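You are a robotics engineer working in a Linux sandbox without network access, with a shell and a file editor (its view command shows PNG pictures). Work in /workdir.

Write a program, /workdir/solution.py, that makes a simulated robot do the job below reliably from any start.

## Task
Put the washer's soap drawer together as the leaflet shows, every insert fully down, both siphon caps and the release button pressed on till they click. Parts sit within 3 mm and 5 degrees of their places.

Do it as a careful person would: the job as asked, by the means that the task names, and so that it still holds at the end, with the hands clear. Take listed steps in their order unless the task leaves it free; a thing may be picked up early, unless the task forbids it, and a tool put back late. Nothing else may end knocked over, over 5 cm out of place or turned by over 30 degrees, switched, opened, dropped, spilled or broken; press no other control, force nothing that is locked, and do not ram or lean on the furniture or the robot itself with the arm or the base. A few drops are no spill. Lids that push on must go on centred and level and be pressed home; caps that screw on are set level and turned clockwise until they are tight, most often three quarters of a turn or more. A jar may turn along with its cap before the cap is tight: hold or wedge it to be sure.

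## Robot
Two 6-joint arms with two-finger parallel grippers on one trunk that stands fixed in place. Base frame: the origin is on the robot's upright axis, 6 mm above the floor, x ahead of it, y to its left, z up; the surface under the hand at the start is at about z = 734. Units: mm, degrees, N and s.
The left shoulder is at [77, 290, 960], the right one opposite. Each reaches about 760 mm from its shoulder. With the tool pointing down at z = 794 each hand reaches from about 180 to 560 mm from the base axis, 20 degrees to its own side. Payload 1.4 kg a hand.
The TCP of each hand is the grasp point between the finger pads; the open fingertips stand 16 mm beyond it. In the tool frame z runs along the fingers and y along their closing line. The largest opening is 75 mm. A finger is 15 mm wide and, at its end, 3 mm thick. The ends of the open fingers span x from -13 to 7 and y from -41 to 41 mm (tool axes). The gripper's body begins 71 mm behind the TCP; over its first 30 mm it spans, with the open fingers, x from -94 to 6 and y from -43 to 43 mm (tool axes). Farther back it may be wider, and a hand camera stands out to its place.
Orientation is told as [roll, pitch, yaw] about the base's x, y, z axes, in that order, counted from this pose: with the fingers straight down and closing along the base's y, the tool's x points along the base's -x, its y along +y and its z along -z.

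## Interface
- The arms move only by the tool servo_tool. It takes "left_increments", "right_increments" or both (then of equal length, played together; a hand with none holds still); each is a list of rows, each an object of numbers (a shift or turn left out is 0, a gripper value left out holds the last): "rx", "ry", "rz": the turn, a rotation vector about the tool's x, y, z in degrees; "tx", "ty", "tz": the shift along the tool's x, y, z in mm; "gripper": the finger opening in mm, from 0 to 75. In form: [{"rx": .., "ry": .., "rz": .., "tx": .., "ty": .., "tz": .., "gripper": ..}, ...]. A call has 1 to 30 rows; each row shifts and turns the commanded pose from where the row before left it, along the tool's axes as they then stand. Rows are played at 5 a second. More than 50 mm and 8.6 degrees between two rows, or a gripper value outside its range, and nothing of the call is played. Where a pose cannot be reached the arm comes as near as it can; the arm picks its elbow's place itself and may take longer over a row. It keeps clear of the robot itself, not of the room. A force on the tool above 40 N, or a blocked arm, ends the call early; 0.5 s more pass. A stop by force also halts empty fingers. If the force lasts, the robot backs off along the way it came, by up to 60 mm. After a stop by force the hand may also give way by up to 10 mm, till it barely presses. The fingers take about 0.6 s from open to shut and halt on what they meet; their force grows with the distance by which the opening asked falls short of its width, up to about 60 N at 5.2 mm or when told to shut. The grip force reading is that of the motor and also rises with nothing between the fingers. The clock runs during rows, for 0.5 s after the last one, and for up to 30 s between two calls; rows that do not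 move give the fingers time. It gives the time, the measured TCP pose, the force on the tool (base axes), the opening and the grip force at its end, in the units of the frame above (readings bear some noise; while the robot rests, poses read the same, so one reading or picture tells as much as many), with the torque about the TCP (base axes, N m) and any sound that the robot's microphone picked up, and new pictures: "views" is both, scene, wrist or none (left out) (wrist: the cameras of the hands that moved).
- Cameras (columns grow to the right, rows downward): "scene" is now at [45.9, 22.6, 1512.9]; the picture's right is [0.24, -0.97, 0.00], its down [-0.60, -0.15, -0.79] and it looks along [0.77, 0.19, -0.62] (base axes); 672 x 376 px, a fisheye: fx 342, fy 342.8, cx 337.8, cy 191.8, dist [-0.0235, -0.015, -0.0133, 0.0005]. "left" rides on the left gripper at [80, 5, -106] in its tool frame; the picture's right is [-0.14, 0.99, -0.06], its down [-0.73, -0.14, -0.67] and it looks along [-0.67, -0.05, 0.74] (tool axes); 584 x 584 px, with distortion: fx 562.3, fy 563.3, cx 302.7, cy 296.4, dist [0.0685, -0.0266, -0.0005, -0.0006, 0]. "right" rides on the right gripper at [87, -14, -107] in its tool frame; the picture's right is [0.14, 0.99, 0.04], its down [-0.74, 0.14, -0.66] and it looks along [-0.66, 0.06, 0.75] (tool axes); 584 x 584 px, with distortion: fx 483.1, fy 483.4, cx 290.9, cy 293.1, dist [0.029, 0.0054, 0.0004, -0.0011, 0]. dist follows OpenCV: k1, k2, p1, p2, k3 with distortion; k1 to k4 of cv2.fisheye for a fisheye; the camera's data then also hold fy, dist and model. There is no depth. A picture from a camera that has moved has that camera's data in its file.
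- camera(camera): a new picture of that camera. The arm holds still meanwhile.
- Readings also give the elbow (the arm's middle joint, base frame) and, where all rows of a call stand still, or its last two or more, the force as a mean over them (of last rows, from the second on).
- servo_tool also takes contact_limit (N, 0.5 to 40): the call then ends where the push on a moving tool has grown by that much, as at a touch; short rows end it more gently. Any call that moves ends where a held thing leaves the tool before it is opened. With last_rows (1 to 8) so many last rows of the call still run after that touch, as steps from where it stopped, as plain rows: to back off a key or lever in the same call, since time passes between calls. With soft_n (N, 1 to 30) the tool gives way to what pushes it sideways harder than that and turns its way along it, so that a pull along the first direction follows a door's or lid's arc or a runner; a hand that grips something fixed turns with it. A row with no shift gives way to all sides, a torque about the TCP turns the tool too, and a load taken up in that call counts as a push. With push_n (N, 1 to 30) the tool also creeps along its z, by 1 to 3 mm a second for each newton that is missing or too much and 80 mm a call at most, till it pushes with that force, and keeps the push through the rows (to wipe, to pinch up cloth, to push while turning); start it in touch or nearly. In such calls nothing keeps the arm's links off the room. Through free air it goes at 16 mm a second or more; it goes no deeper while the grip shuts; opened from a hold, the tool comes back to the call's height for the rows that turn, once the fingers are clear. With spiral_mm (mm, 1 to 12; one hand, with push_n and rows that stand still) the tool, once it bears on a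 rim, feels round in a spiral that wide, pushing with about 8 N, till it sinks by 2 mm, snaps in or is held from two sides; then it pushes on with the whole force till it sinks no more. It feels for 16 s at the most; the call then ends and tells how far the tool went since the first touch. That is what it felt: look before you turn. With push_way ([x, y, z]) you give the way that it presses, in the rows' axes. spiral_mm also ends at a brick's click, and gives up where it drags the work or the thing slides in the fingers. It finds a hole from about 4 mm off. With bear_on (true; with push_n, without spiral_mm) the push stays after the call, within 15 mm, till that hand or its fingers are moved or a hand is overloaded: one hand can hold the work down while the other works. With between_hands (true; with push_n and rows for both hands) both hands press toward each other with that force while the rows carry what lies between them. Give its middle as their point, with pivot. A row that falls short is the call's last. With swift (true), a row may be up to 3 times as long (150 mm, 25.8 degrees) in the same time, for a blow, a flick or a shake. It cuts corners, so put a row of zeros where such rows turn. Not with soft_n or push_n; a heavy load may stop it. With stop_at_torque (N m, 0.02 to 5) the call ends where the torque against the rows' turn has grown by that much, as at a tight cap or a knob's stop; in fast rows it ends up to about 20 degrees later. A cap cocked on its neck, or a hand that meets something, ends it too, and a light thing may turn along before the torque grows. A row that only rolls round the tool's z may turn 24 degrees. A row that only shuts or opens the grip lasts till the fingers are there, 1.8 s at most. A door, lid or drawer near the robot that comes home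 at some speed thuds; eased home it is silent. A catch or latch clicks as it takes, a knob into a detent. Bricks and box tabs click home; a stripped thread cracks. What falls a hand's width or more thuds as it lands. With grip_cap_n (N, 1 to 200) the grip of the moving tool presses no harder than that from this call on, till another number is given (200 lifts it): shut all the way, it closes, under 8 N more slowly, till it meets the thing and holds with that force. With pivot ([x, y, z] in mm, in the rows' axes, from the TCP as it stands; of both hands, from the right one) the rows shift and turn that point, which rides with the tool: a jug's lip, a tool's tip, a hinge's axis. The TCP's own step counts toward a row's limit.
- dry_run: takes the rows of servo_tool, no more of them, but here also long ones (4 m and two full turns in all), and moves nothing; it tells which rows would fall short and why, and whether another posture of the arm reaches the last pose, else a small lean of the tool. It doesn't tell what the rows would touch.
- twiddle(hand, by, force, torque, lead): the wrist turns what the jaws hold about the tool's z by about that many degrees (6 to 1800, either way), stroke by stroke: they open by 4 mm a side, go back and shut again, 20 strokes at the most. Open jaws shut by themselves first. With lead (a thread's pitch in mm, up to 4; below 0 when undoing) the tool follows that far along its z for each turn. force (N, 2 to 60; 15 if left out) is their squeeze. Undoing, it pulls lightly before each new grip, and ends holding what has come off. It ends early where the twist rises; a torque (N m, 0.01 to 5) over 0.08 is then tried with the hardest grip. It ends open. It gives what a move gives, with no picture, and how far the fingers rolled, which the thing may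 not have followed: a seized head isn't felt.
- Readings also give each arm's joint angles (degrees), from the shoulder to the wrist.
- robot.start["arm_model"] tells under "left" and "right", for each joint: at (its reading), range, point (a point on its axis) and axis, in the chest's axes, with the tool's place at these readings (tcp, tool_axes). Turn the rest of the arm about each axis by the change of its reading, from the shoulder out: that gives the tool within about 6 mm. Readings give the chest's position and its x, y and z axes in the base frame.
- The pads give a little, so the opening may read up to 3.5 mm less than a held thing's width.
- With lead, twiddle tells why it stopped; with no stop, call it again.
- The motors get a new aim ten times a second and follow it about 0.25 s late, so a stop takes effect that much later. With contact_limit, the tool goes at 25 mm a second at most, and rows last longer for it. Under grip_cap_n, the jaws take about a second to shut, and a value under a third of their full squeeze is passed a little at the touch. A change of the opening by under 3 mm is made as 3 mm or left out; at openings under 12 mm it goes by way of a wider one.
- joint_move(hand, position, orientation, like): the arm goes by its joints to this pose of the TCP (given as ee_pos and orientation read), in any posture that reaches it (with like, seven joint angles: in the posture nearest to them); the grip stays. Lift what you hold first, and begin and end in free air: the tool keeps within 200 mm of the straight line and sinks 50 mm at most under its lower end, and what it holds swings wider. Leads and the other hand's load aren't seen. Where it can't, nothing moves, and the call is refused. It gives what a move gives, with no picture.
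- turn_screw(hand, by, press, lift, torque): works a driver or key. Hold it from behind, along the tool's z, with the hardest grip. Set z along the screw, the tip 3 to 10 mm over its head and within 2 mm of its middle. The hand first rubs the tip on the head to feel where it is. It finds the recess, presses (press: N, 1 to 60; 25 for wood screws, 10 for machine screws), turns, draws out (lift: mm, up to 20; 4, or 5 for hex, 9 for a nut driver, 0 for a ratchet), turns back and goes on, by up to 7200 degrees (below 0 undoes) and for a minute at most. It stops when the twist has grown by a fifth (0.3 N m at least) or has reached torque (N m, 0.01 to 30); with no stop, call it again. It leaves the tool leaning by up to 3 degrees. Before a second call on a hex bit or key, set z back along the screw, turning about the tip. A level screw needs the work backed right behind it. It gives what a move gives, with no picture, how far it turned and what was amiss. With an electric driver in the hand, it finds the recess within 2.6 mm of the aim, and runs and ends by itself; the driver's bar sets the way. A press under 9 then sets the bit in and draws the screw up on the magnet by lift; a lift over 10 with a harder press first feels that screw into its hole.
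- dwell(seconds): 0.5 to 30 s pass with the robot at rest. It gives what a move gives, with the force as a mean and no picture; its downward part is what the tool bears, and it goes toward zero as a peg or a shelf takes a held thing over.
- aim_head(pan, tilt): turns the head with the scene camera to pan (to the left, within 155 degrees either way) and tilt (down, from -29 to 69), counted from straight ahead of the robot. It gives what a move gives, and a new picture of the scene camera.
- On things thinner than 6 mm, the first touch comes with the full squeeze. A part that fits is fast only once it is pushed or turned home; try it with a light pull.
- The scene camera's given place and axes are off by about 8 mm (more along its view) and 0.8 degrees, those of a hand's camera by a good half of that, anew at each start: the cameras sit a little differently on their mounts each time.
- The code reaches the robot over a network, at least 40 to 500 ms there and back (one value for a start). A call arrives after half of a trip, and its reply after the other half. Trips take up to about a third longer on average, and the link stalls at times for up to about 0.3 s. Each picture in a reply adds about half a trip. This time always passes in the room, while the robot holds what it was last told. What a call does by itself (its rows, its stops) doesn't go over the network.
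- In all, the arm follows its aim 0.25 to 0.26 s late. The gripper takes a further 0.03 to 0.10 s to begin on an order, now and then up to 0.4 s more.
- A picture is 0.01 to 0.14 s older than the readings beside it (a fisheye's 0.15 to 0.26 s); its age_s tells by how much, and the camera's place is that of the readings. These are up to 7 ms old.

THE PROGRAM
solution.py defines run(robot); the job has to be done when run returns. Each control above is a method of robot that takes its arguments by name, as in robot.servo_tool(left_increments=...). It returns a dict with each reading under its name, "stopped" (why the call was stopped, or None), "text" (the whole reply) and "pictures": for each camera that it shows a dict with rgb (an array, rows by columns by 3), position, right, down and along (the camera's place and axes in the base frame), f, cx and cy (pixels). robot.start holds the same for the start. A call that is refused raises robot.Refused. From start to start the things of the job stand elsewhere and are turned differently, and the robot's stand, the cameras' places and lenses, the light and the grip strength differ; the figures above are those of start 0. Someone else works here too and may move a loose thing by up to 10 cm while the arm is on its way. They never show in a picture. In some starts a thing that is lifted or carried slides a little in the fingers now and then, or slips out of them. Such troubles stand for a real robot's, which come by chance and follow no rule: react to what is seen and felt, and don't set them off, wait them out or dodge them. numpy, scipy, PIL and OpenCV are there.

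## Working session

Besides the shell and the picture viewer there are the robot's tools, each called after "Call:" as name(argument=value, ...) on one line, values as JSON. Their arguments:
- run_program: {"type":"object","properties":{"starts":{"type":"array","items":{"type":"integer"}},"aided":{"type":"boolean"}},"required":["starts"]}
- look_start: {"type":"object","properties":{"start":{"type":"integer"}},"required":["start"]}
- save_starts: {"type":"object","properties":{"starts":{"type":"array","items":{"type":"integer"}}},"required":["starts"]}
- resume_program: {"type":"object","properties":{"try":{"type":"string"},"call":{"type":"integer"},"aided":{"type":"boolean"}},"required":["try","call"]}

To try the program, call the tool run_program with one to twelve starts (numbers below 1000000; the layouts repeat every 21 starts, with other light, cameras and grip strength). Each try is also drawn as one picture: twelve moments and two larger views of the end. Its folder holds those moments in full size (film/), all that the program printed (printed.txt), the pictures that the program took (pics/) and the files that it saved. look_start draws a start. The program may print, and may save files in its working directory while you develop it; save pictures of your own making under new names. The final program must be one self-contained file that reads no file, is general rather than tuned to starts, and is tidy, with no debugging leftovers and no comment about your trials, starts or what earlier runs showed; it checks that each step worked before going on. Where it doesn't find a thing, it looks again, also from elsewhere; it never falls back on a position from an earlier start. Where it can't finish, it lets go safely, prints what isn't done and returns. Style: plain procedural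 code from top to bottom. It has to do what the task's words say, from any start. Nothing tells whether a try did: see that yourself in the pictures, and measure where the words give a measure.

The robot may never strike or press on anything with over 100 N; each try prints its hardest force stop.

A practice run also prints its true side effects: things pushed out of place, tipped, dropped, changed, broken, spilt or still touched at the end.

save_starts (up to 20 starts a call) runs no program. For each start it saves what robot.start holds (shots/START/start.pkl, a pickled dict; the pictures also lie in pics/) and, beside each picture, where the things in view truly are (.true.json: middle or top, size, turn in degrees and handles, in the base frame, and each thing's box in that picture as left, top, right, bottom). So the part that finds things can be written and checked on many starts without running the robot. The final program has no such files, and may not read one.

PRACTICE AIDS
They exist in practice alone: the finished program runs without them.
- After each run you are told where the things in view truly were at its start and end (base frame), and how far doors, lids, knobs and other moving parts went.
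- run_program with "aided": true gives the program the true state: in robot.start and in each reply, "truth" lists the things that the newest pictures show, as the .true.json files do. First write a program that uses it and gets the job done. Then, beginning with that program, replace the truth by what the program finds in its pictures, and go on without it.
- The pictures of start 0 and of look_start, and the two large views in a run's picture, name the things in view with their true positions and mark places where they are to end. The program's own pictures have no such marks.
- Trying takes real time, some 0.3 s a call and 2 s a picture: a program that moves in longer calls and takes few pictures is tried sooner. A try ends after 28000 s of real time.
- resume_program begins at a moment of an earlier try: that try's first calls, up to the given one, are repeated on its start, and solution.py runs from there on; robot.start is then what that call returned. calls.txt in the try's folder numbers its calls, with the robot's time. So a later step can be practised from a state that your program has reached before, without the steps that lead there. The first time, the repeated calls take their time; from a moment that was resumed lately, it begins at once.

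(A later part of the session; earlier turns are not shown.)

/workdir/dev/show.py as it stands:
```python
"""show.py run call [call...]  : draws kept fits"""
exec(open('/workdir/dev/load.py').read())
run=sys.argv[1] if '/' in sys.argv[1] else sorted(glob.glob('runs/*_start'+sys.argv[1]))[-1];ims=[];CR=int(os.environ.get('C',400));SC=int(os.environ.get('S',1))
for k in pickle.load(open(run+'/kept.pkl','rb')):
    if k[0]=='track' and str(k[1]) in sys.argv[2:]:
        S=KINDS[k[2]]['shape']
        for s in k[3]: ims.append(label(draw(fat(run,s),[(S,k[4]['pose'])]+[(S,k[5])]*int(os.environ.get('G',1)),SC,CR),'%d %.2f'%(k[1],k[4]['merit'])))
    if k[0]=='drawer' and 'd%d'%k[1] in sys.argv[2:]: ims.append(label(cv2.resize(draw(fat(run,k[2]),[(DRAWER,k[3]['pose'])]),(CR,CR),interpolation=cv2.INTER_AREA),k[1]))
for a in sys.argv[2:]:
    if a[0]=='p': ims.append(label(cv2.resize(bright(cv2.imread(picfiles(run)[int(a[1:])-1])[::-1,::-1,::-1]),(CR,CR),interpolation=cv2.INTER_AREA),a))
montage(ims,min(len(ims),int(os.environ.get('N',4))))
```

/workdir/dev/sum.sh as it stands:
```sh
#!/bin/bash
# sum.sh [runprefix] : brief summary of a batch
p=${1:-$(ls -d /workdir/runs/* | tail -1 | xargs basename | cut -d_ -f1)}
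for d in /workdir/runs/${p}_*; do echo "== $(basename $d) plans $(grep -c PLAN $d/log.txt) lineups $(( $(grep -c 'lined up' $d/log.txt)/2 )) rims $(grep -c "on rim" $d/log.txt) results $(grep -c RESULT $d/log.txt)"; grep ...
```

Call:
run_program(starts=[1024,2016,2017,2018,2020,2021,2023,2024,2031,2033,2035,2036], aided=true)

```text
start 1024: the program ran to its end; ended at 780 s after 424 calls; force stops 0; side effects: none; picture: runs/031_start1024/film.png
truly, at the start (base frame, mm): grey divider middle [454.0, 185.0, 775.0], turned 87.0 degrees; green liquid gate middle [559.0, 179.0, 775.0], turned -93.0 degrees; yellow strainer middle [450.0, -231.0, 775.0], turned 92.0 degrees; blue grille middle [587.0, -369.0, 755.0], turned 42.0 degrees; front panel middle [424.0, 257.0, 777.0], turned -72.0 degrees; blue siphon cap middle [612.0, 32.0, 752.0], turned -154.0 degrees; blue siphon cap middle [630.0, -190.0, 739.0], turned 14.0 degrees; orange release button middle [390.0, -344.0, 751.0], turned 80.0 degrees; soap drawer middle [466.0, -48.0, 768.0], turned -93.0 degrees; drawer work board middle [506.0, -38.0, 745.0], turned -93.0 degrees
truly, at the end (base frame, mm): green liquid gate middle [439.0, -9.0, 779.0], turned -93.0 degrees; yellow strainer middle [433.0, -119.0, 779.0], turned 86.0 degrees; blue grille middle [492.0, -94.0, 795.0], turned 87.0 degrees; front panel middle [474.0, 84.0, 778.0], turned -93.0 degrees; blue siphon cap middle [499.0, 20.0, 766.0], turned -76.0 degrees; orange release button middle [459.0, -164.0, 787.0], turned 94.0 degrees
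The soap drawer is put together.
calls 424 pics 94 sim 780 real 1276 wait 908 mem 243

start 2016: the program ran to its end; ended at 864 s after 460 calls; force stops 0; side effects: none; picture: runs/031_start2016/film.png
truly, at the start (base frame, mm): grey divider middle [515.0, 222.0, 776.0], turned -86.0 degrees; green liquid gate middle [420.0, 195.0, 776.0], turned -105.0 degrees; yellow strainer middle [394.0, -291.0, 776.0], turned 13.0 degrees; blue grille middle [547.0, -324.0, 757.0], turned 18.0 degrees; front panel middle [520.0, 337.0, 778.0], turned 139.0 degrees; blue siphon cap middle [489.0, 191.0, 753.0], turned 123.0 degrees; orange release button middle [466.0, -212.0, 752.0], turned -131.0 degrees; soap drawer middle [450.0, -14.0, 769.0], turned -86.0 degrees; drawer work board middle [489.0, 0.0, 746.0], turned -86.0 degrees
truly, at the end (base frame, mm): grey divider middle [479.0, -1.0, 780.0], turned -86.0 degrees; green liquid gate middle [418.0, 20.0, 780.0], turned -86.0 degrees; yellow strainer middle [426.0, -89.0, 780.0], turned 94.0 degrees; blue grille middle [482.0, -56.0, 797.0], turned 94.0 degrees; front panel middle [441.0, 118.0, 779.0], turned -86.0 degrees; blue siphon cap middle [475.0, 57.0, 767.0], turned -49.0 degrees; orange release button middle [457.0, -131.0, 788.0], turned 177.0 degrees
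The soap drawer is put together.
calls 460 pics 99 sim 864 real 1423 wait 1057 mem 243

start 2017: the program ran to its end; ended at 760 s after 443 calls; force stops 0; side effects: none; picture: runs/031_start2017/film.png
truly, at the start (base frame, mm): grey divider middle [454.0, 224.0, 783.0], turned 97.0 degrees; green liquid gate middle [558.0, 236.0, 783.0], turned 97.0 degrees; yellow strainer middle [426.0, -277.0, 777.0], turned 109.0 degrees; blue grille middle [627.0, -194.0, 763.0], turned 32.0 degrees; front panel middle [444.0, 279.0, 785.0], turned -46.0 degrees; blue siphon cap middle [558.0, -153.0, 760.0], turned 157.0 degrees; orange release button middle [518.0, -164.0, 759.0], turned 38.0 degrees
truly, at the end (base frame, mm): grey divider middle [534.0, 11.0, 787.0], turned 97.0 degrees; green liquid gate middle [472.0, 30.0, 787.0], turned 97.0 degrees; yellow strainer middle [486.0, -80.0, 787.0], turned 96.0 degrees; blue grille middle [540.0, -45.0, 803.0], turned 97.0 degrees; front panel middle [490.0, 128.0, 786.0], turned -83.0 degrees; blue siphon cap middle [527.0, 69.0, 774.0], turned -166.0 degrees; orange release button middle [520.0, -119.0, 795.0], turned 36.0 degrees
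The soap drawer is put together.
calls 443 pics 99 sim 760 real 1248 wait 888 mem 242

start 2018: the program ran to its end; ended at 852 s after 507 calls; force stops 0; side effects: none; picture: runs/031_start2018/film.png
truly, at the start (base frame, mm): grey divider middle [557.0, 159.0, 775.0], turned 80.0 degrees; green liquid gate middle [447.0, 152.0, 775.0], turned 93.0 degrees; yellow strainer middle [428.0, -378.0, 775.0], turned 99.0 degrees; blue grille middle [633.0, -352.0, 755.0], turned 12.0 degrees; front panel middle [507.0, 271.0, 777.0], turned -65.0 degrees; blue siphon cap middle [566.0, 236.0, 752.0], turned 128.0 degrees; blue siphon cap middle [514.0, 104.0, 752.0], turned -147.0 degrees; soap drawer middle [485.0, -57.0, 768.0], turned -87.0 degrees; drawer work board middle [525.0, -43.0, 745.0], turned -87.0 degrees
truly, at the end (base frame, mm): grey divider middle [514.0, -44.0, 779.0], turned 94.0 degrees; green liquid gate middle [454.0, -23.0, 779.0], turned 94.0 degrees; yellow strainer middle [461.0, -132.0, 779.0], turned 93.0 degrees; blue grille middle [518.0, -99.0, 795.0], turned 93.0 degrees; front panel middle [477.0, 75.0, 778.0], turned -86.0 degrees; blue siphon cap middle [510.0, 14.0, 766.0], turned 173.0 degrees
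The soap drawer is put together.
calls 507 pics 115 sim 852 real 1357 wait 981 mem 243

start 2020: the program ran to its end; ended at 1086 s after 615 calls; force stops 0; side effects: none; picture: runs/031_start2020/film.png
truly, at the start (base frame, mm): grey divider middle [482.0, 218.0, 785.0], turned 96.0 degrees; green liquid gate middle [572.0, 171.0, 785.0], turned 78.0 degrees; yellow strainer middle [409.0, -362.0, 785.0], turned 179.0 degrees; blue grille middle [500.0, -276.0, 766.0], turned 2.0 degrees; front panel middle [494.0, 264.0, 787.0], turned 101.0 degrees; blue siphon cap middle [661.0, 224.0, 762.0], turned 101.0 degrees; blue siphon cap middle [646.0, -205.0, 756.0], turned 8.0 degrees; orange release button middle [359.0, -307.0, 752.0], turned 92.0 degrees; soap drawer middle [484.0, -35.0, 778.0], turned -96.0 degrees; drawer work board middle [525.0, -28.0, 755.0], turned -96.0 degrees
truly, at the end (base frame, mm): grey divider middle [514.0, -27.0, 789.0], turned 84.0 degrees; green liquid gate middle [458.0, 4.0, 789.0], turned 84.0 degrees; yellow strainer middle [448.0, -105.0, 789.0], turned -96.0 degrees; blue grille middle [508.0, -83.0, 806.0], turned 84.0 degrees; front panel middle [497.0, 96.0, 788.0], turned -96.0 degrees; blue siphon cap middle [520.0, 31.0, 777.0], turned -75.0 degrees; orange release button middle [472.0, -151.0, 798.0], turned 53.0 degrees
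The soap drawer is put together.
calls 615 pics 116 sim 1086 real 1505 wait 1118 mem 243

start 2021: the program ran to its end; ended at 849 s after 535 calls; force stops 0; side effects: none; picture: runs/031_start2021/film.png
truly, at the start (base frame, mm): grey divider middle [460.0, 130.0, 777.0], turned 84.0 degrees; green liquid gate middle [557.0, 160.0, 777.0], turned 95.0 degrees; yellow strainer middle [411.0, -398.0, 770.0], turned 18.0 degrees; blue grille middle [649.0, -397.0, 758.0], turned -136.0 degrees; front panel middle [555.0, 223.0, 779.0], turned -126.0 degrees; blue siphon cap middle [561.0, 116.0, 754.0], turned 145.0 degrees
truly, at the end (base frame, mm): grey divider middle [524.0, -63.0, 781.0], turned 95.0 degrees; green liquid gate middle [464.0, -43.0, 781.0], turned 95.0 degrees; yellow strainer middle [473.0, -153.0, 781.0], turned 94.0 degrees; blue grille middle [529.0, -119.0, 798.0], turned -85.0 degrees; front panel middle [485.0, 54.0, 780.0], turned -85.0 degrees; blue siphon cap middle [519.0, -6.0, 768.0], turned -174.0 degrees; orange release button middle [506.0, -193.0, 789.0], turned -22.0 degrees
The soap drawer is put together.
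calls 535 pics 127 sim 849 real 1464 wait 1088 mem 243

start 2023: the program ran to its end; ended at 938 s after 514 calls; force stops 0; side effects: none; picture: runs/031_start2023/film.png
truly, at the start (base frame, mm): grey divider middle [575.0, 63.0, 776.0], turned 100.0 degrees; green liquid gate middle [466.0, 88.0, 776.0], turned 88.0 degrees; yellow strainer middle [444.0, -522.0, 764.0], turned 137.0 degrees; blue grille middle [546.0, -421.0, 757.0], turned 177.0 degrees; front panel middle [447.0, 183.0, 778.0], turned 21.0 degrees; blue siphon cap middle [633.0, -245.0, 753.0], turned -94.0 degrees; blue siphon cap middle [522.0, -324.0, 753.0], turned 169.0 degrees; orange release button middle [436.0, -451.0, 752.0], turned -101.0 degrees; soap drawer middle [482.0, -144.0, 769.0], turned -92.0 degrees; drawer work board middle [523.0, -135.0, 746.0], turned -92.0 degrees
truly, at the end (base frame, mm): grey divider middle [512.0, -133.0, 780.0], turned 88.0 degrees; green liquid gate middle [455.0, -106.0, 780.0], turned 88.0 degrees; yellow strainer middle [450.0, -216.0, 780.0], turned 87.0 degrees; blue grille middle [510.0, -190.0, 797.0], turned -92.0 degrees; front panel middle [488.0, -12.0, 779.0], turned -92.0 degrees; orange release button middle [478.0, -260.0, 789.0], turned -120.0 degrees; soap drawer middle [482.0, -144.0, 769.0], turned -92.0 degrees
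The soap drawer is put together.
calls 514 pics 111 sim 938 real 1479 wait 1112 mem 243

start 2024: the program ran to its end; ended at 898 s after 479 calls; force stops 0; side effects: none; picture: runs/031_start2024/film.png
truly, at the start (base frame, mm): green liquid gate middle [620.0, 56.0, 776.0], turned 75.0 degrees; yellow strainer middle [416.0, -393.0, 776.0], turned 28.0 degrees; blue grille middle [603.0, -509.0, 756.0], turned -6.0 degrees; front panel middle [594.0, 153.0, 778.0], turned 61.0 degrees; blue siphon cap middle [725.0, -189.0, 740.0], turned 24.0 degrees; orange release button middle [415.0, -452.0, 752.0], turned 21.0 degrees; soap drawer middle [515.0, -190.0, 769.0], turned -96.0 degrees; drawer work board middle [556.0, -183.0, 746.0], turned -96.0 degrees
truly, at the end (base frame, mm): grey divider middle [546.0, -181.0, 780.0], turned -96.0 degrees; green liquid gate middle [491.0, -150.0, 780.0], turned 84.0 degrees; yellow strainer middle [478.0, -259.0, 780.0], turned 84.0 degrees; blue grille middle [540.0, -237.0, 796.0], turned 84.0 degrees; front panel middle [530.0, -58.0, 779.0], turned -96.0 degrees; blue siphon cap middle [552.0, -124.0, 767.0], turned 27.0 degrees; orange release button middle [502.0, -305.0, 788.0], turned -120.0 degrees; soap drawer middle [515.0, -190.0, 769.0], turned -96.0 degrees
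The soap drawer is put together.
calls 479 pics 100 sim 898 real 1351 wait 996 mem 243

start 2031: the program ran to its end; ended at 501 s after 229 calls; force stops 0; side effects: none; picture: runs/031_start2031/film.png
truly, at the start (base frame, mm): grey divider middle [475.0, 125.0, 783.0], turned 76.0 degrees; green liquid gate middle [601.0, 81.0, 783.0], turned 77.0 degrees; yellow strainer middle [436.0, -326.0, 783.0], turned 50.0 degrees; blue grille middle [681.0, -434.0, 762.0], turned 1.0 degrees; front panel middle [556.0, 224.0, 785.0], turned 88.0 degrees; blue siphon cap middle [613.0, -138.0, 760.0], turned 179.0 degrees; blue siphon cap middle [684.0, -380.0, 748.0], turned -3.0 degrees; orange release button middle [504.0, -484.0, 747.0], turned -30.0 degrees
truly, at the end (base frame, mm): grey divider middle [475.0, 125.0, 783.0], turned 76.0 degrees; green liquid gate middle [601.0, 81.0, 783.0], turned 77.0 degrees; yellow strainer middle [436.0, -326.0, 783.0], turned 50.0 degrees; blue grille middle [682.0, -434.0, 762.0], turned 1.0 degrees; front panel middle [556.0, 224.0, 785.0], turned 88.0 degrees; blue siphon cap middle [541.0, -58.0, 774.0], turned 46.0 degrees; blue siphon cap middle [684.0, -380.0, 748.0], turned -3.0 degrees; orange release button middle [504.0, -484.0, 747.0], turned -30.0 degrees
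Stopped because the second siphon cap cannot be gripped where it lies. Not done: second siphon cap, divider, grille, liquid gate, strainer, release button, front panel.
calls 229 pics 84 sim 501 real 808 wait 380 mem 242

start 2033: the program ran to its end; ended at 854 s after 472 calls; force stops 0; side effects: none; picture: runs/031_start2033/film.png
truly, at the start (base frame, mm): grey divider middle [444.0, 116.0, 776.0], turned 93.0 degrees; green liquid gate middle [565.0, 148.0, 776.0], turned 95.0 degrees; yellow strainer middle [515.0, -278.0, 776.0], turned -132.0 degrees; blue grille middle [604.0, -393.0, 757.0], turned 167.0 degrees; front panel middle [445.0, 175.0, 778.0], turned -64.0 degrees; blue siphon cap middle [569.0, 108.0, 753.0], turned 84.0 degrees; blue siphon cap middle [516.0, 98.0, 753.0], turned 101.0 degrees; orange release button middle [502.0, -445.0, 740.0], turned 19.0 degrees
truly, at the end (base frame, mm): grey divider middle [534.0, -76.0, 780.0], turned 95.0 degrees; yellow strainer middle [484.0, -166.0, 780.0], turned -85.0 degrees; blue grille middle [540.0, -132.0, 797.0], turned -85.0 degrees; front panel middle [494.0, 41.0, 779.0], turned -85.0 degrees; blue siphon cap middle [529.0, -19.0, 767.0], turned -149.0 degrees
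The soap drawer is put together.
calls 472 pics 103 sim 854 real 1283 wait 931 mem 243

start 2035: the program ran to its end; ended at 846 s after 496 calls; force stops 0; side effects: none; picture: runs/031_start2035/film.png
truly, at the start (base frame, mm): grey divider middle [408.0, 287.0, 776.0], turned 100.0 degrees; green liquid gate middle [515.0, 284.0, 776.0], turned 97.0 degrees; yellow strainer middle [492.0, -153.0, 776.0], turned -175.0 degrees; blue grille middle [562.0, -240.0, 757.0], turned 167.0 degrees; front panel middle [455.0, 319.0, 778.0], turned -100.0 degrees; blue siphon cap middle [592.0, -69.0, 753.0], turned 80.0 degrees; blue siphon cap middle [554.0, -95.0, 753.0], turned 96.0 degrees; orange release button middle [452.0, -297.0, 752.0], turned -43.0 degrees; soap drawer middle [476.0, 46.0, 769.0], turned -83.0 degrees; drawer work board middle [514.0, 62.0, 746.0], turned -83.0 degrees
truly, at the end (base frame, mm): grey divider middle [504.0, 61.0, 780.0], turned 97.0 degrees; green liquid gate middle [443.0, 79.0, 780.0], turned 97.0 degrees; yellow strainer middle [457.0, -30.0, 780.0], turned 97.0 degrees; blue grille middle [511.0, 6.0, 797.0], turned -83.0 degrees; front panel middle [461.0, 177.0, 779.0], turned -83.0 degrees; blue siphon cap middle [497.0, 119.0, 767.0], turned -150.0 degrees
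The soap drawer is put together.
calls 496 pics 107 sim 846 real 1375 wait 1008 mem 243

start 2036: the program ran to its end; ended at 943 s after 511 calls; force stops 0; side effects: none; picture: runs/031_start2036/film.png
truly, at the start (base frame, mm): green liquid gate middle [560.0, 136.0, 790.0], turned 92.0 degrees; yellow strainer middle [382.0, -417.0, 784.0], turned 126.0 degrees; blue grille middle [549.0, -414.0, 771.0], turned 105.0 degrees; front panel middle [563.0, 199.0, 792.0], turned -81.0 degrees; blue siphon cap middle [615.0, -258.0, 767.0], turned 131.0 degrees; orange release button middle [395.0, -220.0, 754.0], turned 180.0 degrees; soap drawer middle [488.0, -98.0, 783.0], turned -88.0 degrees; drawer work board middle [527.0, -85.0, 760.0], turned -88.0 degrees
truly, at the end (base frame, mm): grey divider middle [516.0, -86.0, 794.0], turned 92.0 degrees; yellow strainer middle [460.0, -173.0, 794.0], turned 92.0 degrees; blue grille middle [518.0, -143.0, 811.0], turned -88.0 degrees; front panel middle [482.0, 33.0, 793.0], turned -88.0 degrees; blue siphon cap middle [514.0, -28.0, 781.0], turned 150.0 degrees; orange release button middle [492.0, -215.0, 802.0], turned 85.0 degrees
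The soap drawer is put together.
calls 511 pics 116 sim 943 real 1439 wait 1074 mem 243
```

```bash
cd /workdir; bash dev/sum.sh 031 | grep -v "cannot be gripped"; sed -n '/checkpoint second/,$p' runs/031_start2031/log.txt | head -20 | cut -c1-160; cat src/d_plan.py
```

```text
== 031_start1024 plans 11 lineups 8 rims 4 results 8
== 031_start2016 plans 12 lineups 8 rims 5 results 8
== 031_start2017 plans 11 lineups 8 rims 6 results 8
== 031_start2018 plans 12 lineups 9 rims 11 results 8
== 031_start2020 plans 19 lineups 8 rims 4 results 8
53/15 TROUBLE the fingers missed the cap
76/19 TROUBLE the fingers missed the cap
92/21 TROUBLE the fingers missed the cap
110/23 TROUBLE the fingers missed the cap
== 031_start2021 plans 11 lineups 10 rims 15 results 8
== 031_start2023 plans 12 lineups 9 rims 7 results 8
404/90 !! stopped in row 6 (left hand): the held thing left the tool; the commanded pose is now the measured one []
404/90 TROUBLE the left arm was stopped: stopped in row 6 (left hand): the held thing left the tool; the commanded pose is now the measured one
404/90 TROUBLE the panel is not where it should be
== 031_start2024 plans 13 lineups 8 rims 4 results 8
== 031_start2031 plans 3 lineups 1 rims 0 results 1
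119/31 TROUBLE the cap is not where it should be
144/43 TROUBLE the cap is not where it should be
== 031_start2033 plans 12 lineups 8 rims 7 results 8
== 031_start2035 plans 11 lineups 9 rims 8 results 8
== 031_start2036 plans 12 lineups 9 rims 12 results 8
45/15 TROUBLE the fingers missed the cap
113/28 checkpoint second siphon cap
115/29   registered 0.77 133 [-1.5  0.9  1.6 -0.4  0.1 -0.2]
115/29    spot cap [ 705.  -370.   739.2] [0] 0.45 0.45
115/29    end -1 0.63 0.89
115/29 inspect cap 0.45 [  -3.4   11.2    1.2    0.    -0.  -178.6]
115/29    end -1 0.63 0.89
117/30   registered 0.86 66 [-0.8 -0.6 -0.2  0.   0.  -0. ]
117/30    spot cap [ 700.  -365.   739.2] [1 0] 0.4 0.4
117/30    spot cap [ 680.  -350.   751.2] [1 0] 0.41 0.41
117/30    spot cap [ 660.  -335.   751.2] [1 0] 0.38 0.38
117/30    end -1 0.64 1.58
117/30    end -1 0.38 0.89
117/30 inspect cap 0.41 [-17.3  10.6  12.    0.    0.   -0.3]
117/30    end -1 0.64 1.58
117/30    end -1 0.38 0.89
119/31   registered 0.81 100 [ 0.1 -1.6 -0.1  0.1 -0.   0.3]
119/31    spot cap [ 700.  -360.   739.2] [2 1 0] 0.42 0.42
119/31    spot cap [ 675.  -360.   751.2] [2 1 0] 0.37 0.37
119/31    spot cap [ 685.  -380.   739.2] [2 1 0] 0.34 0.34
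119/31    end 1 0.3 0.1
# ---------------------------------------------------------------------------
# Planning: the room that an arm needs, and which grips lead to a part's place
# ---------------------------------------------------------------------------
PINCH = np.array([0.5, 0.0, 9.5])
FINGERTIP = 16.0
WIDE_OPEN = 75.0
OVER_DRAWER = 64.0
STAND_OFF = pose(-60 * Z)
SPARES = (26, 18, 12, 8)
FINGER_BALLS = np.array([(x, r, z, r) for z, r, row in (
    (14, 2, (4.5, -0.5, -5.5)), (8, 2.7, (4, -3.5, -11)), (1, 3.3, (3, -4, -11, -18)), (-7, 4.2, (2, -7, -15, -23)),
    (-17, 6, (0, -10, -20, -30)), (-29, 8.5, (-2, -14, -26, -38)), (-45, 12, (-6, -26, -48)),
    (-58, 13, (-7, -32, -60, -82))) for x in row])
HAND_BALLS = np.array([(x, y, -82, 17) for x in (-10, -44, -78) for y in (-31, 0, 31)]
                      + [(-44, 0, -118, 33), (-44, 0, -166, 48), (20, 0, -115, 12), (50, 0, -115, 12)])
TRUNK = make_shape([(-150, 160, -520, 520, 0, 860), (-150, 110, -380, 380, 0, 1010)], spacing=300)
HANDY_SPOTS = ((330, 0), (340, -140), (340, 140), (380, -300), (380, 300))
GRIP_ANGLES = np.arange(0, 360, 5)
REGRIP_COST = {"cap": 3, "button": 3, "grille": 3, "strainer": 3, "panel": 6, "divider": 10, "gate": 10}

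ARMS = {hand: {} for hand in HANDS}
WORLD = {"parts": [], "views": [], "sightings": [], "tints": {}, "sounds": []}


def hand_balls(hand, gap):
    """Balls (x, y, z, radius) that fill a hand, in its tool frame, the fingertips first."""
    fingers = FINGER_BALLS + (0, gap / 2, 0, 0)
    both = np.stack([fingers, fingers * (1, -1, 1, 1)], 1).reshape(-1, 4)
    return np.vstack([both, HAND_BALLS, np.r_[apply(ARMS[hand]["mount"], (0, 0, -8)), 21]])


def placed_balls(tools, balls):
    centres = balls[..., :3] @ np.swapaxes(tools[..., :3, :3], -1, -2) + tools[..., None, :3, 3]
    return np.concatenate([centres, np.broadcast_to(balls[..., 3:], centres.shape[:-1] + (1,))], -1)


def arm_balls(hand, q, gap=WIDE_OPEN):
    """Balls that fill a whole arm with what it holds, in the base frame."""
    heading = turn(Z * q[0])
    shoulder = np.array([60, 300 * SIDE[hand], 960]) + heading @ (20, 0, 0)
    elbow = shoulder + heading @ turn(Y * q[1]) @ (0, 0, 264)
    wrist = elbow + heading @ turn(Y * (q[1] + q[2] - 90)) @ (245, 0, 60)
    balls = hand_balls(hand, gap)
    held = ARMS[hand].get("held")
    if held:
        points = KINDS[held["kind"]]["shape"]["points"]
        points = apply(held["in_hand"], points[::len(points) // 40 + 1])
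        balls = np.vstack([balls, np.c_[points, np.ones(len(points))]])
    return np.vstack([placed_balls(forward(hand, q), balls), np.c_[np.linspace(wrist, elbow, 6), np.full(6, 48)]])


def box_distance(boxes, points):
    distance = FAR
    for box in boxes:
        beyond = np.maximum(box[::2] - points, points - box[1::2])
        distance = np.minimum(distance, norm(np.maximum(beyond, 0), axis=-1) + np.minimum(beyond.max(-1), 0))
    return distance


def clearances(balls, obstacles):
    """The free space round each ball, counted up to 40 mm. Obstacles are pairs of shape and pose."""
    free = np.full(balls.shape[:-1], 40.0)
    for shape, place in obstacles:
        boxes = np.vstack([shape["boxes"]] + [(x - r, x + r, y - r, y + r, a, b) for x, y, r, a, b in shape["rounds"]])
        corners = apply(place, shape["points"])
        reach = balls[..., 3:] + 40
        near = ((balls[..., :3] + reach > corners.min(0)) & (balls[..., :3] - reach < corners.max(0))).all(-1)
        distance = box_distance(boxes, apply(inv(place), balls[near][:, :3])) - balls[near][:, 3]
        free[near] = np.minimum(free[near], distance)
    return free


def ball_gap(some, others):
    return (norm(some[:, None, :3] - others[:, :3], axis=-1) - some[:, None, 3] - others[:, 3]).min()


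def others_than(part):
    return [other for other in WORLD["parts"] if other is not part and other["pose"] is not None]


def shapes_besides(part=None):
    return [(KINDS[other["kind"]]["shape"], other["pose"]) for other in others_than(part)]


def screens_for(part):
    """What may hide a part."""
    return [(DRAWER, WORLD["drawer"]), (FIXTURES, WORLD["board"])] + shapes_besides(part)


def obstacles_besides(part=None):
    """All that stands about, except the given part, what the hands hold and the foot of the leaflet's stand."""
    return screens_for(part) + [(LEAFLET, WORLD["leaflet"] @ pose(30 * Z)), (TRUNK, np.eye(4))]


def ground_height(points):
    local = apply(inv(WORLD["board"]), points)[..., :2]
    on_board = ((local > BOARD_BOX[0:4:2]) & (local < BOARD_BOX[1:4:2])).all(-1)
    in_drawer = (np.abs(apply(inv(WORLD["drawer"]), points)[..., :2]) < DRAWER_BOXES[0][1:4:2]).all(-1)
    return WORLD["board"][2, 3] - BOARD_THICKNESS * ~on_board + DRAWER_BOXES[0][5] * in_drawer


def resting(shape, point, rotation):
    """The pose of a shape that rests on the ground with its middle over the point."""
    points = shape["points"] @ rotation.T
    position = point - (points.min(0) + points.max(0)) / 2
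    position[2] = ground_height(point) - points[:, 2].min()
    return pose(position, rotation)


def posture_cost(hand, tools):
    """How awkward tool poses are for an arm; infinite where it cannot take them."""
    q = np.nan_to_num(inverse(hand, tools), nan=999.0)
    room = np.minimum(q - ARMS[hand]["offsets"] - JOINT_LOW, JOINT_HIGH - q + ARMS[hand]["offsets"]).min(-1)
    bend = np.minimum(q[..., 2], q[..., 2] - ARMS[hand]["offsets"][2])
    cost = ((np.maximum(12 - room, 0) / 6) ** 2 + (np.maximum(60 - bend, 0) / 14) ** 2
            + (q[..., 4] / 60) ** 2 + (np.maximum(q[..., 2] - 125, 0) / 15) ** 2)
    wary = placed_balls(tools, np.c_[[WRIST_IN_TOOL, (-44, 0, -82), PINCH, ARMS[hand]["mount"][:3, 3]], (85, 90, 70, 48)])
    off_trunk = (box_distance(TRUNK["boxes"], wary[..., :3]) > wary[..., 3]).all(-1) & (wary[..., 0, 0] > 240)
    return np.where((room > 3) & (bend > 32) & (q[..., 2] < 138) & off_trunk, cost, np.inf)


def grip_table(hand, kind):
    """All grips of a kind of part: tool poses in the part's frame, their widths and their costs."""
    tables = KINDS[kind].setdefault("tables", {})
    if hand not in tables:
        tools, widths, costs = [], [], []
        for point, closing, width, reluctance in KINDS[kind]["grips"]:
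            for y in (closing, -closing):
                for angle in GRIP_ANGLES:
                    z = turn(y * angle) @ (X if closing[2] else -Z)
                    tools.append(pose(point, np.array([np.cross(y, z), y, z]).T) @ pose(-PINCH))
                    widths.append(width)
                    costs.append(reluctance)
        balls = placed_balls(np.array(tools), np.array([hand_balls(hand, width + 3) for width in widths]))
        free = clearances(balls, [(shape, np.eye(4)) for shape in [KINDS[kind]["shape"], *KINDS[kind].get("keep off", ())]]).min(-1)
        tables[hand] = np.array(tools), np.array(widths, float), np.where(free > 1, costs, np.inf)
    return tables[hand]


def straddling(tools, spare):
    """Where tools stand while their fingers are so much wider than the part. If the closing line slopes, the lower
    finger goes no deeper than it will be when shut, and from above the fingertips lie evenly on both sides."""
    across, result = unit(tools[..., :3, 1] * (1, 1, 0)), tools.copy()
    result[..., :3, 3] -= (FINGERTIP - PINCH[2]) * across * (across * tools[..., :3, 2]).sum(-1, keepdims=True)
    result[..., 2, 3] += spare / 2 * np.abs(tools[..., 2, 1])
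    return result


def room_cost(hand, tools, gaps, obstacles):
    """How cramped tool poses are; infinite where the hand would touch something. Fingertips may touch the ground."""
    shapes = {gap: hand_balls(hand, gap) for gap in set(gaps)}
    balls = placed_balls(tools, np.array([shapes[gap] for gap in gaps]))
    above = clearances(balls, [(GROUND, WORLD["board"])]) + 8 * (np.arange(balls.shape[1]) < 20)
    free = np.minimum(clearances(balls, obstacles), above).min(-1)
    return np.where(free > 1.5, (np.maximum(8 - free, 0) / 3) ** 2 + np.maximum(25 - free, 0) / 50, np.inf)


def grip_costs(hand, kind, places, obstacles, height, spare, tilt_weight):
    """Costs (places by grips) of holding a part at these places, coming from so high above
    with the fingers so much wider than the part."""
    (grips, widths, own_costs), costs = grip_table(hand, kind), []
    for batch in batches(places, 16):
        tools = batch[:, None] @ grips
        tilt = np.degrees(np.arccos(np.clip(-tools[..., 2, 2], -1, 1)))
        cost = own_costs + tilt_weight * (tilt / 30) ** 2 + 200 / spare * tools[..., 2, 1] ** 2
        cost[(tilt > 62) | (np.abs(tools[..., 2, 1]) > 0.68)] = np.inf
        for above in (0, height):
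            live = np.isfinite(cost)
            cost[live] += 0.5 * posture_cost(hand, pose(Z * above) @ tools[live])
        live = np.isfinite(cost)
        if live.any():
            gaps = np.minimum(np.broadcast_to(widths, cost.shape)[live] + spare, WIDE_OPEN)
            cost[live] += room_cost(hand, straddling(tools[live], spare), gaps, obstacles)
        costs.append(cost)
    return np.vstack(costs)


def stops_for(part, rests):
    """Level places with room round them for setting a part down: for each, all poses that look the same."""
    kind = KINDS[part["kind"]]
    corner = np.array([180.0, -520.0, 0.0])
    grid = corner + 10 * np.moveaxis(np.indices((50, 105, 1)), 0, -1)[:, :, 0]
    grid[..., 2] = heights = ground_height(grid)
    balls = np.stack([np.concatenate([grid + height * Z, np.full((50, 105, 1), 20)], -1) for height in (8, 35, 60)])
    step = ndimage.maximum_filter(heights, 3) > ndimage.minimum_filter(heights, 3)
    room = np.minimum(clearances(balls, obstacles_besides(part)).min(0) + 20, 25 * ndimage.distance_transform_edt(~step))
    middles, stops = grid[10:40, 10:95].reshape(-1, 3), []
    for rest in rests:
        standing = abs(rest[2, 2]) > 0.9
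        for yaw in ALL_TURNS[:24 // len(kind["alike"])] if standing else ALL_TURNS:
            rotation = yaw[:3, :3] @ rest
            footprint = np.unique(np.round((kind["shape"]["points"] - kind["shape"]["middle"]) @ rotation[:2].T / 10), axis=0)
            cells = np.round((middles - corner)[:, None, :2] / 10 + footprint).astype(int)
            free = room[cells[..., 0], cells[..., 1]].min(1)
            merit = 3 * free - 1000 * (free < 20)
            for index in {np.argmax(merit - norm(middles[:, :2] - spot, axis=1)) for spot in HANDY_SPOTS}:
                stops.append(resting(kind["shape"], middles[index], rotation)
                             @ np.array(kind["alike"] if standing or len(kind["alike"]) < 3 else HALF_TURNS))
    return stops


def levelled(kind, place):
    """A round part's pose, spun about its axis till its y is level."""
    if KINDS[kind]["alike"] is not ALL_TURNS:
        return place
    return place @ pose(rotation=turn(Z * np.degrees(np.arctan2(place[2, 1], place[2, 0]))))


def plan_taking(part):
    """Poses in which a part may be thought to lie, and the costs (hands by spares by poses by grips) of taking it so.
    A rolling part that is hard to get at may be taken askew, as the fingers turn it when they shut."""
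    kind, place, widths = part["kind"], levelled(part["kind"], part["pose"]), grip_table("left", part["kind"])[1]
    rolls = KINDS[kind]["alike"] is ALL_TURNS and abs(place[2, 2]) < 0.3
    middle, starts, costs = apply(place, KINDS[kind]["shape"]["middle"]), [], []
    for skew in (0, -14, 14, -28, 28) if rolls else (0,):
        reluctance = abs(skew) / 3.5
        if all(reluctance + 2 < some.min() for some in costs):
            starts.append(nudged(place, np.r_[0, 0, 0, skew * Z], middle) @ (FINE_TURNS if rolls else KINDS[kind]["alike"]))
            costs.append(np.array([[grip_costs(hand, kind, starts[-1], obstacles_besides(part), 30, spare, 0.3) + reluctance
                                    + (14 / max(spare - reluctance, 1)) ** 2 - 0.29 for spare in SPARES] for hand in HANDS]))
    costs = np.concatenate(costs, 2)
    for hand, grip in part.get("bad grips", ()):
        costs[HANDS.index(hand), :, :, widths == widths[grip]] += 0.7
    return np.vstack(starts), costs


def plan_regrips(part, onward, targets, aside):
    """Lower the costs (hands by grips) of going on with a part where setting it down and taking it anew is cheaper,
    and note those places in the targets. A part that is only put aside is done with when it is far from here."""
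    kind, grips = part["kind"], grip_table("left", part["kind"])[0]
    is_round = KINDS[kind]["alike"] is ALL_TURNS
    stops = stops_for(part, KINDS[kind]["rests"] if is_round else [UPRIGHT])
    places, stop_of = np.vstack(stops), np.repeat(np.arange(len(stops)), [len(stop) for stop in stops])
    picking = np.array([grip_costs(hand, kind, places, obstacles_besides(part), 30, 20, 0.3) for hand in HANDS])
    # A stout part rights itself when it is let go leaning a little.
    leans = np.arange(-2, 3) if is_round or kind == "strainer" else np.zeros(1, int)
    neighbours = np.array([np.roll(np.arange(len(grips)).reshape(-1, len(GRIP_ANGLES)), -lean, -1).ravel() for lean in leans])
    putting = np.array([picking[..., some] + 0.25 * lean ** 2 for lean, some in zip(leans, neighbours)])
    for _ in range(1 if aside else 4):
        from_stop = np.array([0.0 if aside and norm((stop[0] - part["pose"])[:2, 3]) > 150 else np.inf for stop in stops])
        np.minimum.at(from_stop, stop_of, (picking + onward[:, None]).min((0, 2)))
        by_stop = putting.min(0) + from_stop[stop_of][:, None] + REGRIP_COST[kind]
        for h, g in np.argwhere(by_stop.min(1) < onward - 1e-6):
            best = by_stop[h, :, g].argmin()
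            leaning = grips[neighbours[putting[:, h, best, g].argmin(), g]]
            onward[h, g], targets[h, g] = by_stop[h, best, g], places[best] @ leaning @ inv(grips[g])


def plan_hand_over(kind, taking, onward):
    """The cheapest way to pass a part from hand to hand in the air, for the costs (hands by grips) of taking it
    and of going on with it: that cost, the first hand's index, both grips and the part's pose."""
    grips, widths, _ = grip_table("left", kind)
    meetings = np.array([pose((400, 0, WORLD["board"][2, 3] + 190), rotation) @ pose(-KINDS[kind]["shape"]["middle"])
                         for rotation in Rotation.random(1500, 0).as_matrix()])
    best = np.inf, 0, 0, 0, None
    for h, hands in enumerate((HANDS, HANDS[::-1])):
        choices = [], []
        for hand, costs, ways in zip(hands, (taking[h], onward[1 - h]), choices):
            for g in 3 * np.argsort(costs[::3])[:30]:
                tools = meetings @ grips[g]
                cost = costs[g] + (posture_cost(hand, tools) + posture_cost(hand, tools @ STAND_OFF)) / 2
                ways.append((g, np.where(tools[:, 2, 2] < 0, cost, np.inf),
                             placed_balls(grips[g], hand_balls(hand, min(widths[g] + 20, WIDE_OPEN)))))
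        for first, first_cost, first_balls in choices[0]:
            for second, second_cost, second_balls in choices[1]:
                fingers = ball_gap(first_balls, second_balls)
                bodies = ball_gap(first_balls[first_balls[:, 3] > 10], second_balls[second_balls[:, 3] > 10])
                cost = first_cost + second_cost + (max(20 - fingers, 0) / 6) ** 2 + (max(70 - bodies, 0) / 15) ** 2
                if cost.min() < best[0] and fingers > 5:
                    best = cost.min(), h, first, second, meetings[cost.argmin()]
    return best


def plan_move(part, step):
    """The first move on the cheapest way of a part to its seat (without a step: out of the way): the hand, the grip,
    the fingers' opening, the part's pose for that grip and where it goes, or the move of the hand that it is passed to.
    None if there is no way."""
    kind, obstacles = part["kind"], obstacles_besides(part)
    alike, grips, widths = np.array(KINDS[kind]["alike"]), *grip_table("left", kind)[:2]
    starts, taking = plan_taking(part)
    if not np.isfinite(taking).any():
        return None
    direct, targets = np.full((2, len(grips)), np.inf), np.zeros((2, len(grips), 4, 4))
    if step:
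        seats, rise = WORLD["drawer"] @ pose(step["seat"]) @ alike, OVER_DRAWER - step["seat"][2]
        seating = np.array([grip_costs(hand, kind, pose(4 * Z) @ seats, obstacles, rise, 7, 1.5) for hand in HANDS])
        tips_below = (placed_balls(grips, FINGER_BALLS) @ (0, 0, 1, -1)).min(-1) < 0
        direct, targets = np.where(tips_below, np.inf, seating.min(1)), seats[seating.argmin(1)]
    least, onward = taking.min((1, 2)), direct.copy()
    if (least + direct).min() > REGRIP_COST[kind] + 1:
        plan_regrips(part, onward, targets, not step)

    def move(h, g, start, spare):
        return {"hand": HANDS[h], "grip": g, "opening": min(widths[g] + spare, WIDE_OPEN), "start": start,
                "target": targets[h, g], "final": onward[h, g] == direct[h, g]}

    cost, (h, g), passed_on = (least + onward).min(), np.unravel_index((least + onward).argmin(), least.shape), None
    if cost > 2 * MAKESHIFT:
        passing = plan_hand_over(kind, least, onward)
        if passing[0] < cost + MAKESHIFT:
            cost, h, g = passing[:3]
            passed_on = move(1 - h, *passing[3:], SPARES[0])
    spare, start = np.unravel_index(taking[h, :, :, g].argmin(), taking.shape[1:3])
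    log("  plan cost", cost)
    return dict(move(h, g, starts[start], SPARES[spare]), passed_on=passed_on) if np.isfinite(cost) else None
```

```bash
cd /workdir && grep -E "spot cap" runs/031_start2031/log.txt | head -3 | cut -c1-150; grep -E "inspect|TROUBLE|plan cost|PLAN" runs/031_start2031/log.txt | sed -n '9,45p' | cut -c1-150; python dev/show.py runs/031_start2031 p1 115 119 p35 p44 p50
```

```text
29/13    spot cap [ 700.  -360.   739.2] [10 12 11] 0.49 0.49
29/13    spot cap [ 615.  -120.   751.2] [7 8 3] 0.74 0.74
115/29    spot cap [ 705.  -370.   739.2] [0] 0.45 0.45
77/21   plan cost 1.96
77/21 PLAN first siphon cap cap right True False 42.0 [-25, -25] [325.4   7.5 739.2] [542.  -42.8 759. ]
115/29 inspect cap 0.45 [  -3.4   11.2    1.2    0.    -0.  -178.6]
117/30 inspect cap 0.41 [-17.3  10.6  12.    0.    0.   -0.3]
119/31 inspect cap 0.42 [ 10.1  -6.  -11.7   0.1   0.   -0.2]
119/31 TROUBLE the cap is not where it should be
126/34 inspect cap 0.46 [ 3.6 -3.1  0.2 -0.  -0.   0.5]
128/35 inspect cap 0.39 [-4.8  3.5 -0.5  0.  -0.  -3.6]
130/36 inspect cap 0.41 [-1.5  1.4  1.   0.   0.   2.5]
134/38 inspect cap 0.49 [-0.5 -0.6 -0.1  0.5  0.3 -0.6]
136/39 inspect cap 0.46 [-30.9  -9.9 -14.9 -53.3  38.5  86.9]
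138/40 inspect cap 0.44 [-0.5  0.   0.2 -0.  -0.   0.1]
140/41 inspect cap 0.44 [ 3.1 -6.9 -0.7 -1.7 -5.3 -1.5]
142/42 inspect cap 0.4 [-4.9  3.4 -1.2 -0.   0.  -3.9]
144/43 inspect cap 0.4 [-3.2  2.   1.8  1.2 -8.2  3.4]
144/43 TROUBLE the cap is not where it should be
151/46 inspect cap 0.44 [ 2.1 -2.8  1.4 -0.  -0.   1.5]
153/47 inspect cap 0.42 [  -2.6    7.6    0.4 -180.     1.1   -0. ]
155/48 inspect cap 0.39 [-10.8   7.2 -13.4 180.   -0.3   0. ]
159/50 inspect cap 0.57 [  12.4  -11.9   13.5 -105.6   72.8  -31.2]
161/51 inspect cap 0.47 [-15.6  10.2  -4.6  96.6 -87.4  45.6]
163/52 inspect cap 0.41 [ 0.4 -0.3 -0.7 -1.2  4.6 -1.2]
167/54 inspect cap 0.44 [  1.   -1.6  -3.2 -10.6   4.6 -12. ]
169/55 inspect cap 0.37 [ 5.4 -1.7 -1.5 -0.7 -6.4  3.1]
171/56 inspect cap 0.4 [-3.2  1.4  0.9  2.8 -5.4 -0.6]
175/58 inspect cap 0.66 [-2.8 -1.1 -0.9 -9.   3.9 15. ]
177/59 inspect cap 0.62 [ 0.4 -0.2 -0.3 -1.6 -0.1  2.7]
179/60 inspect cap 0.6 [ 0.5 -3.5 -0.3  0.3  0.3  0.1]
181/61 inspect cap 0.75 [ 1.7  2.2  0.5 -0.2  0.1  0.4]
183/62 inspect cap 0.62 [ 0.8  0.1 -0.3 -0.1  3.8 -0.1]
185/63 inspect cap 0.61 [ 0.4 -3.7 -0.5  0.7 -1.1 -0.3]
185/63   plan cost 13.26
187/64 inspect grille 0.83 [-0.8 -0.8  1.1 -0.4  0.1 -0.2]
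187/64   plan cost inf
187/64 TROUBLE the second siphon cap cannot be gripped where it lies
189/65 inspect cap 0.62 [-0.4 -3.  -0.1  0.2 -0.2 -0.3]
191/66 inspect cap 0.73 [-0.3 -0.2 -0.1 -0.6  2.5  1. ]
```

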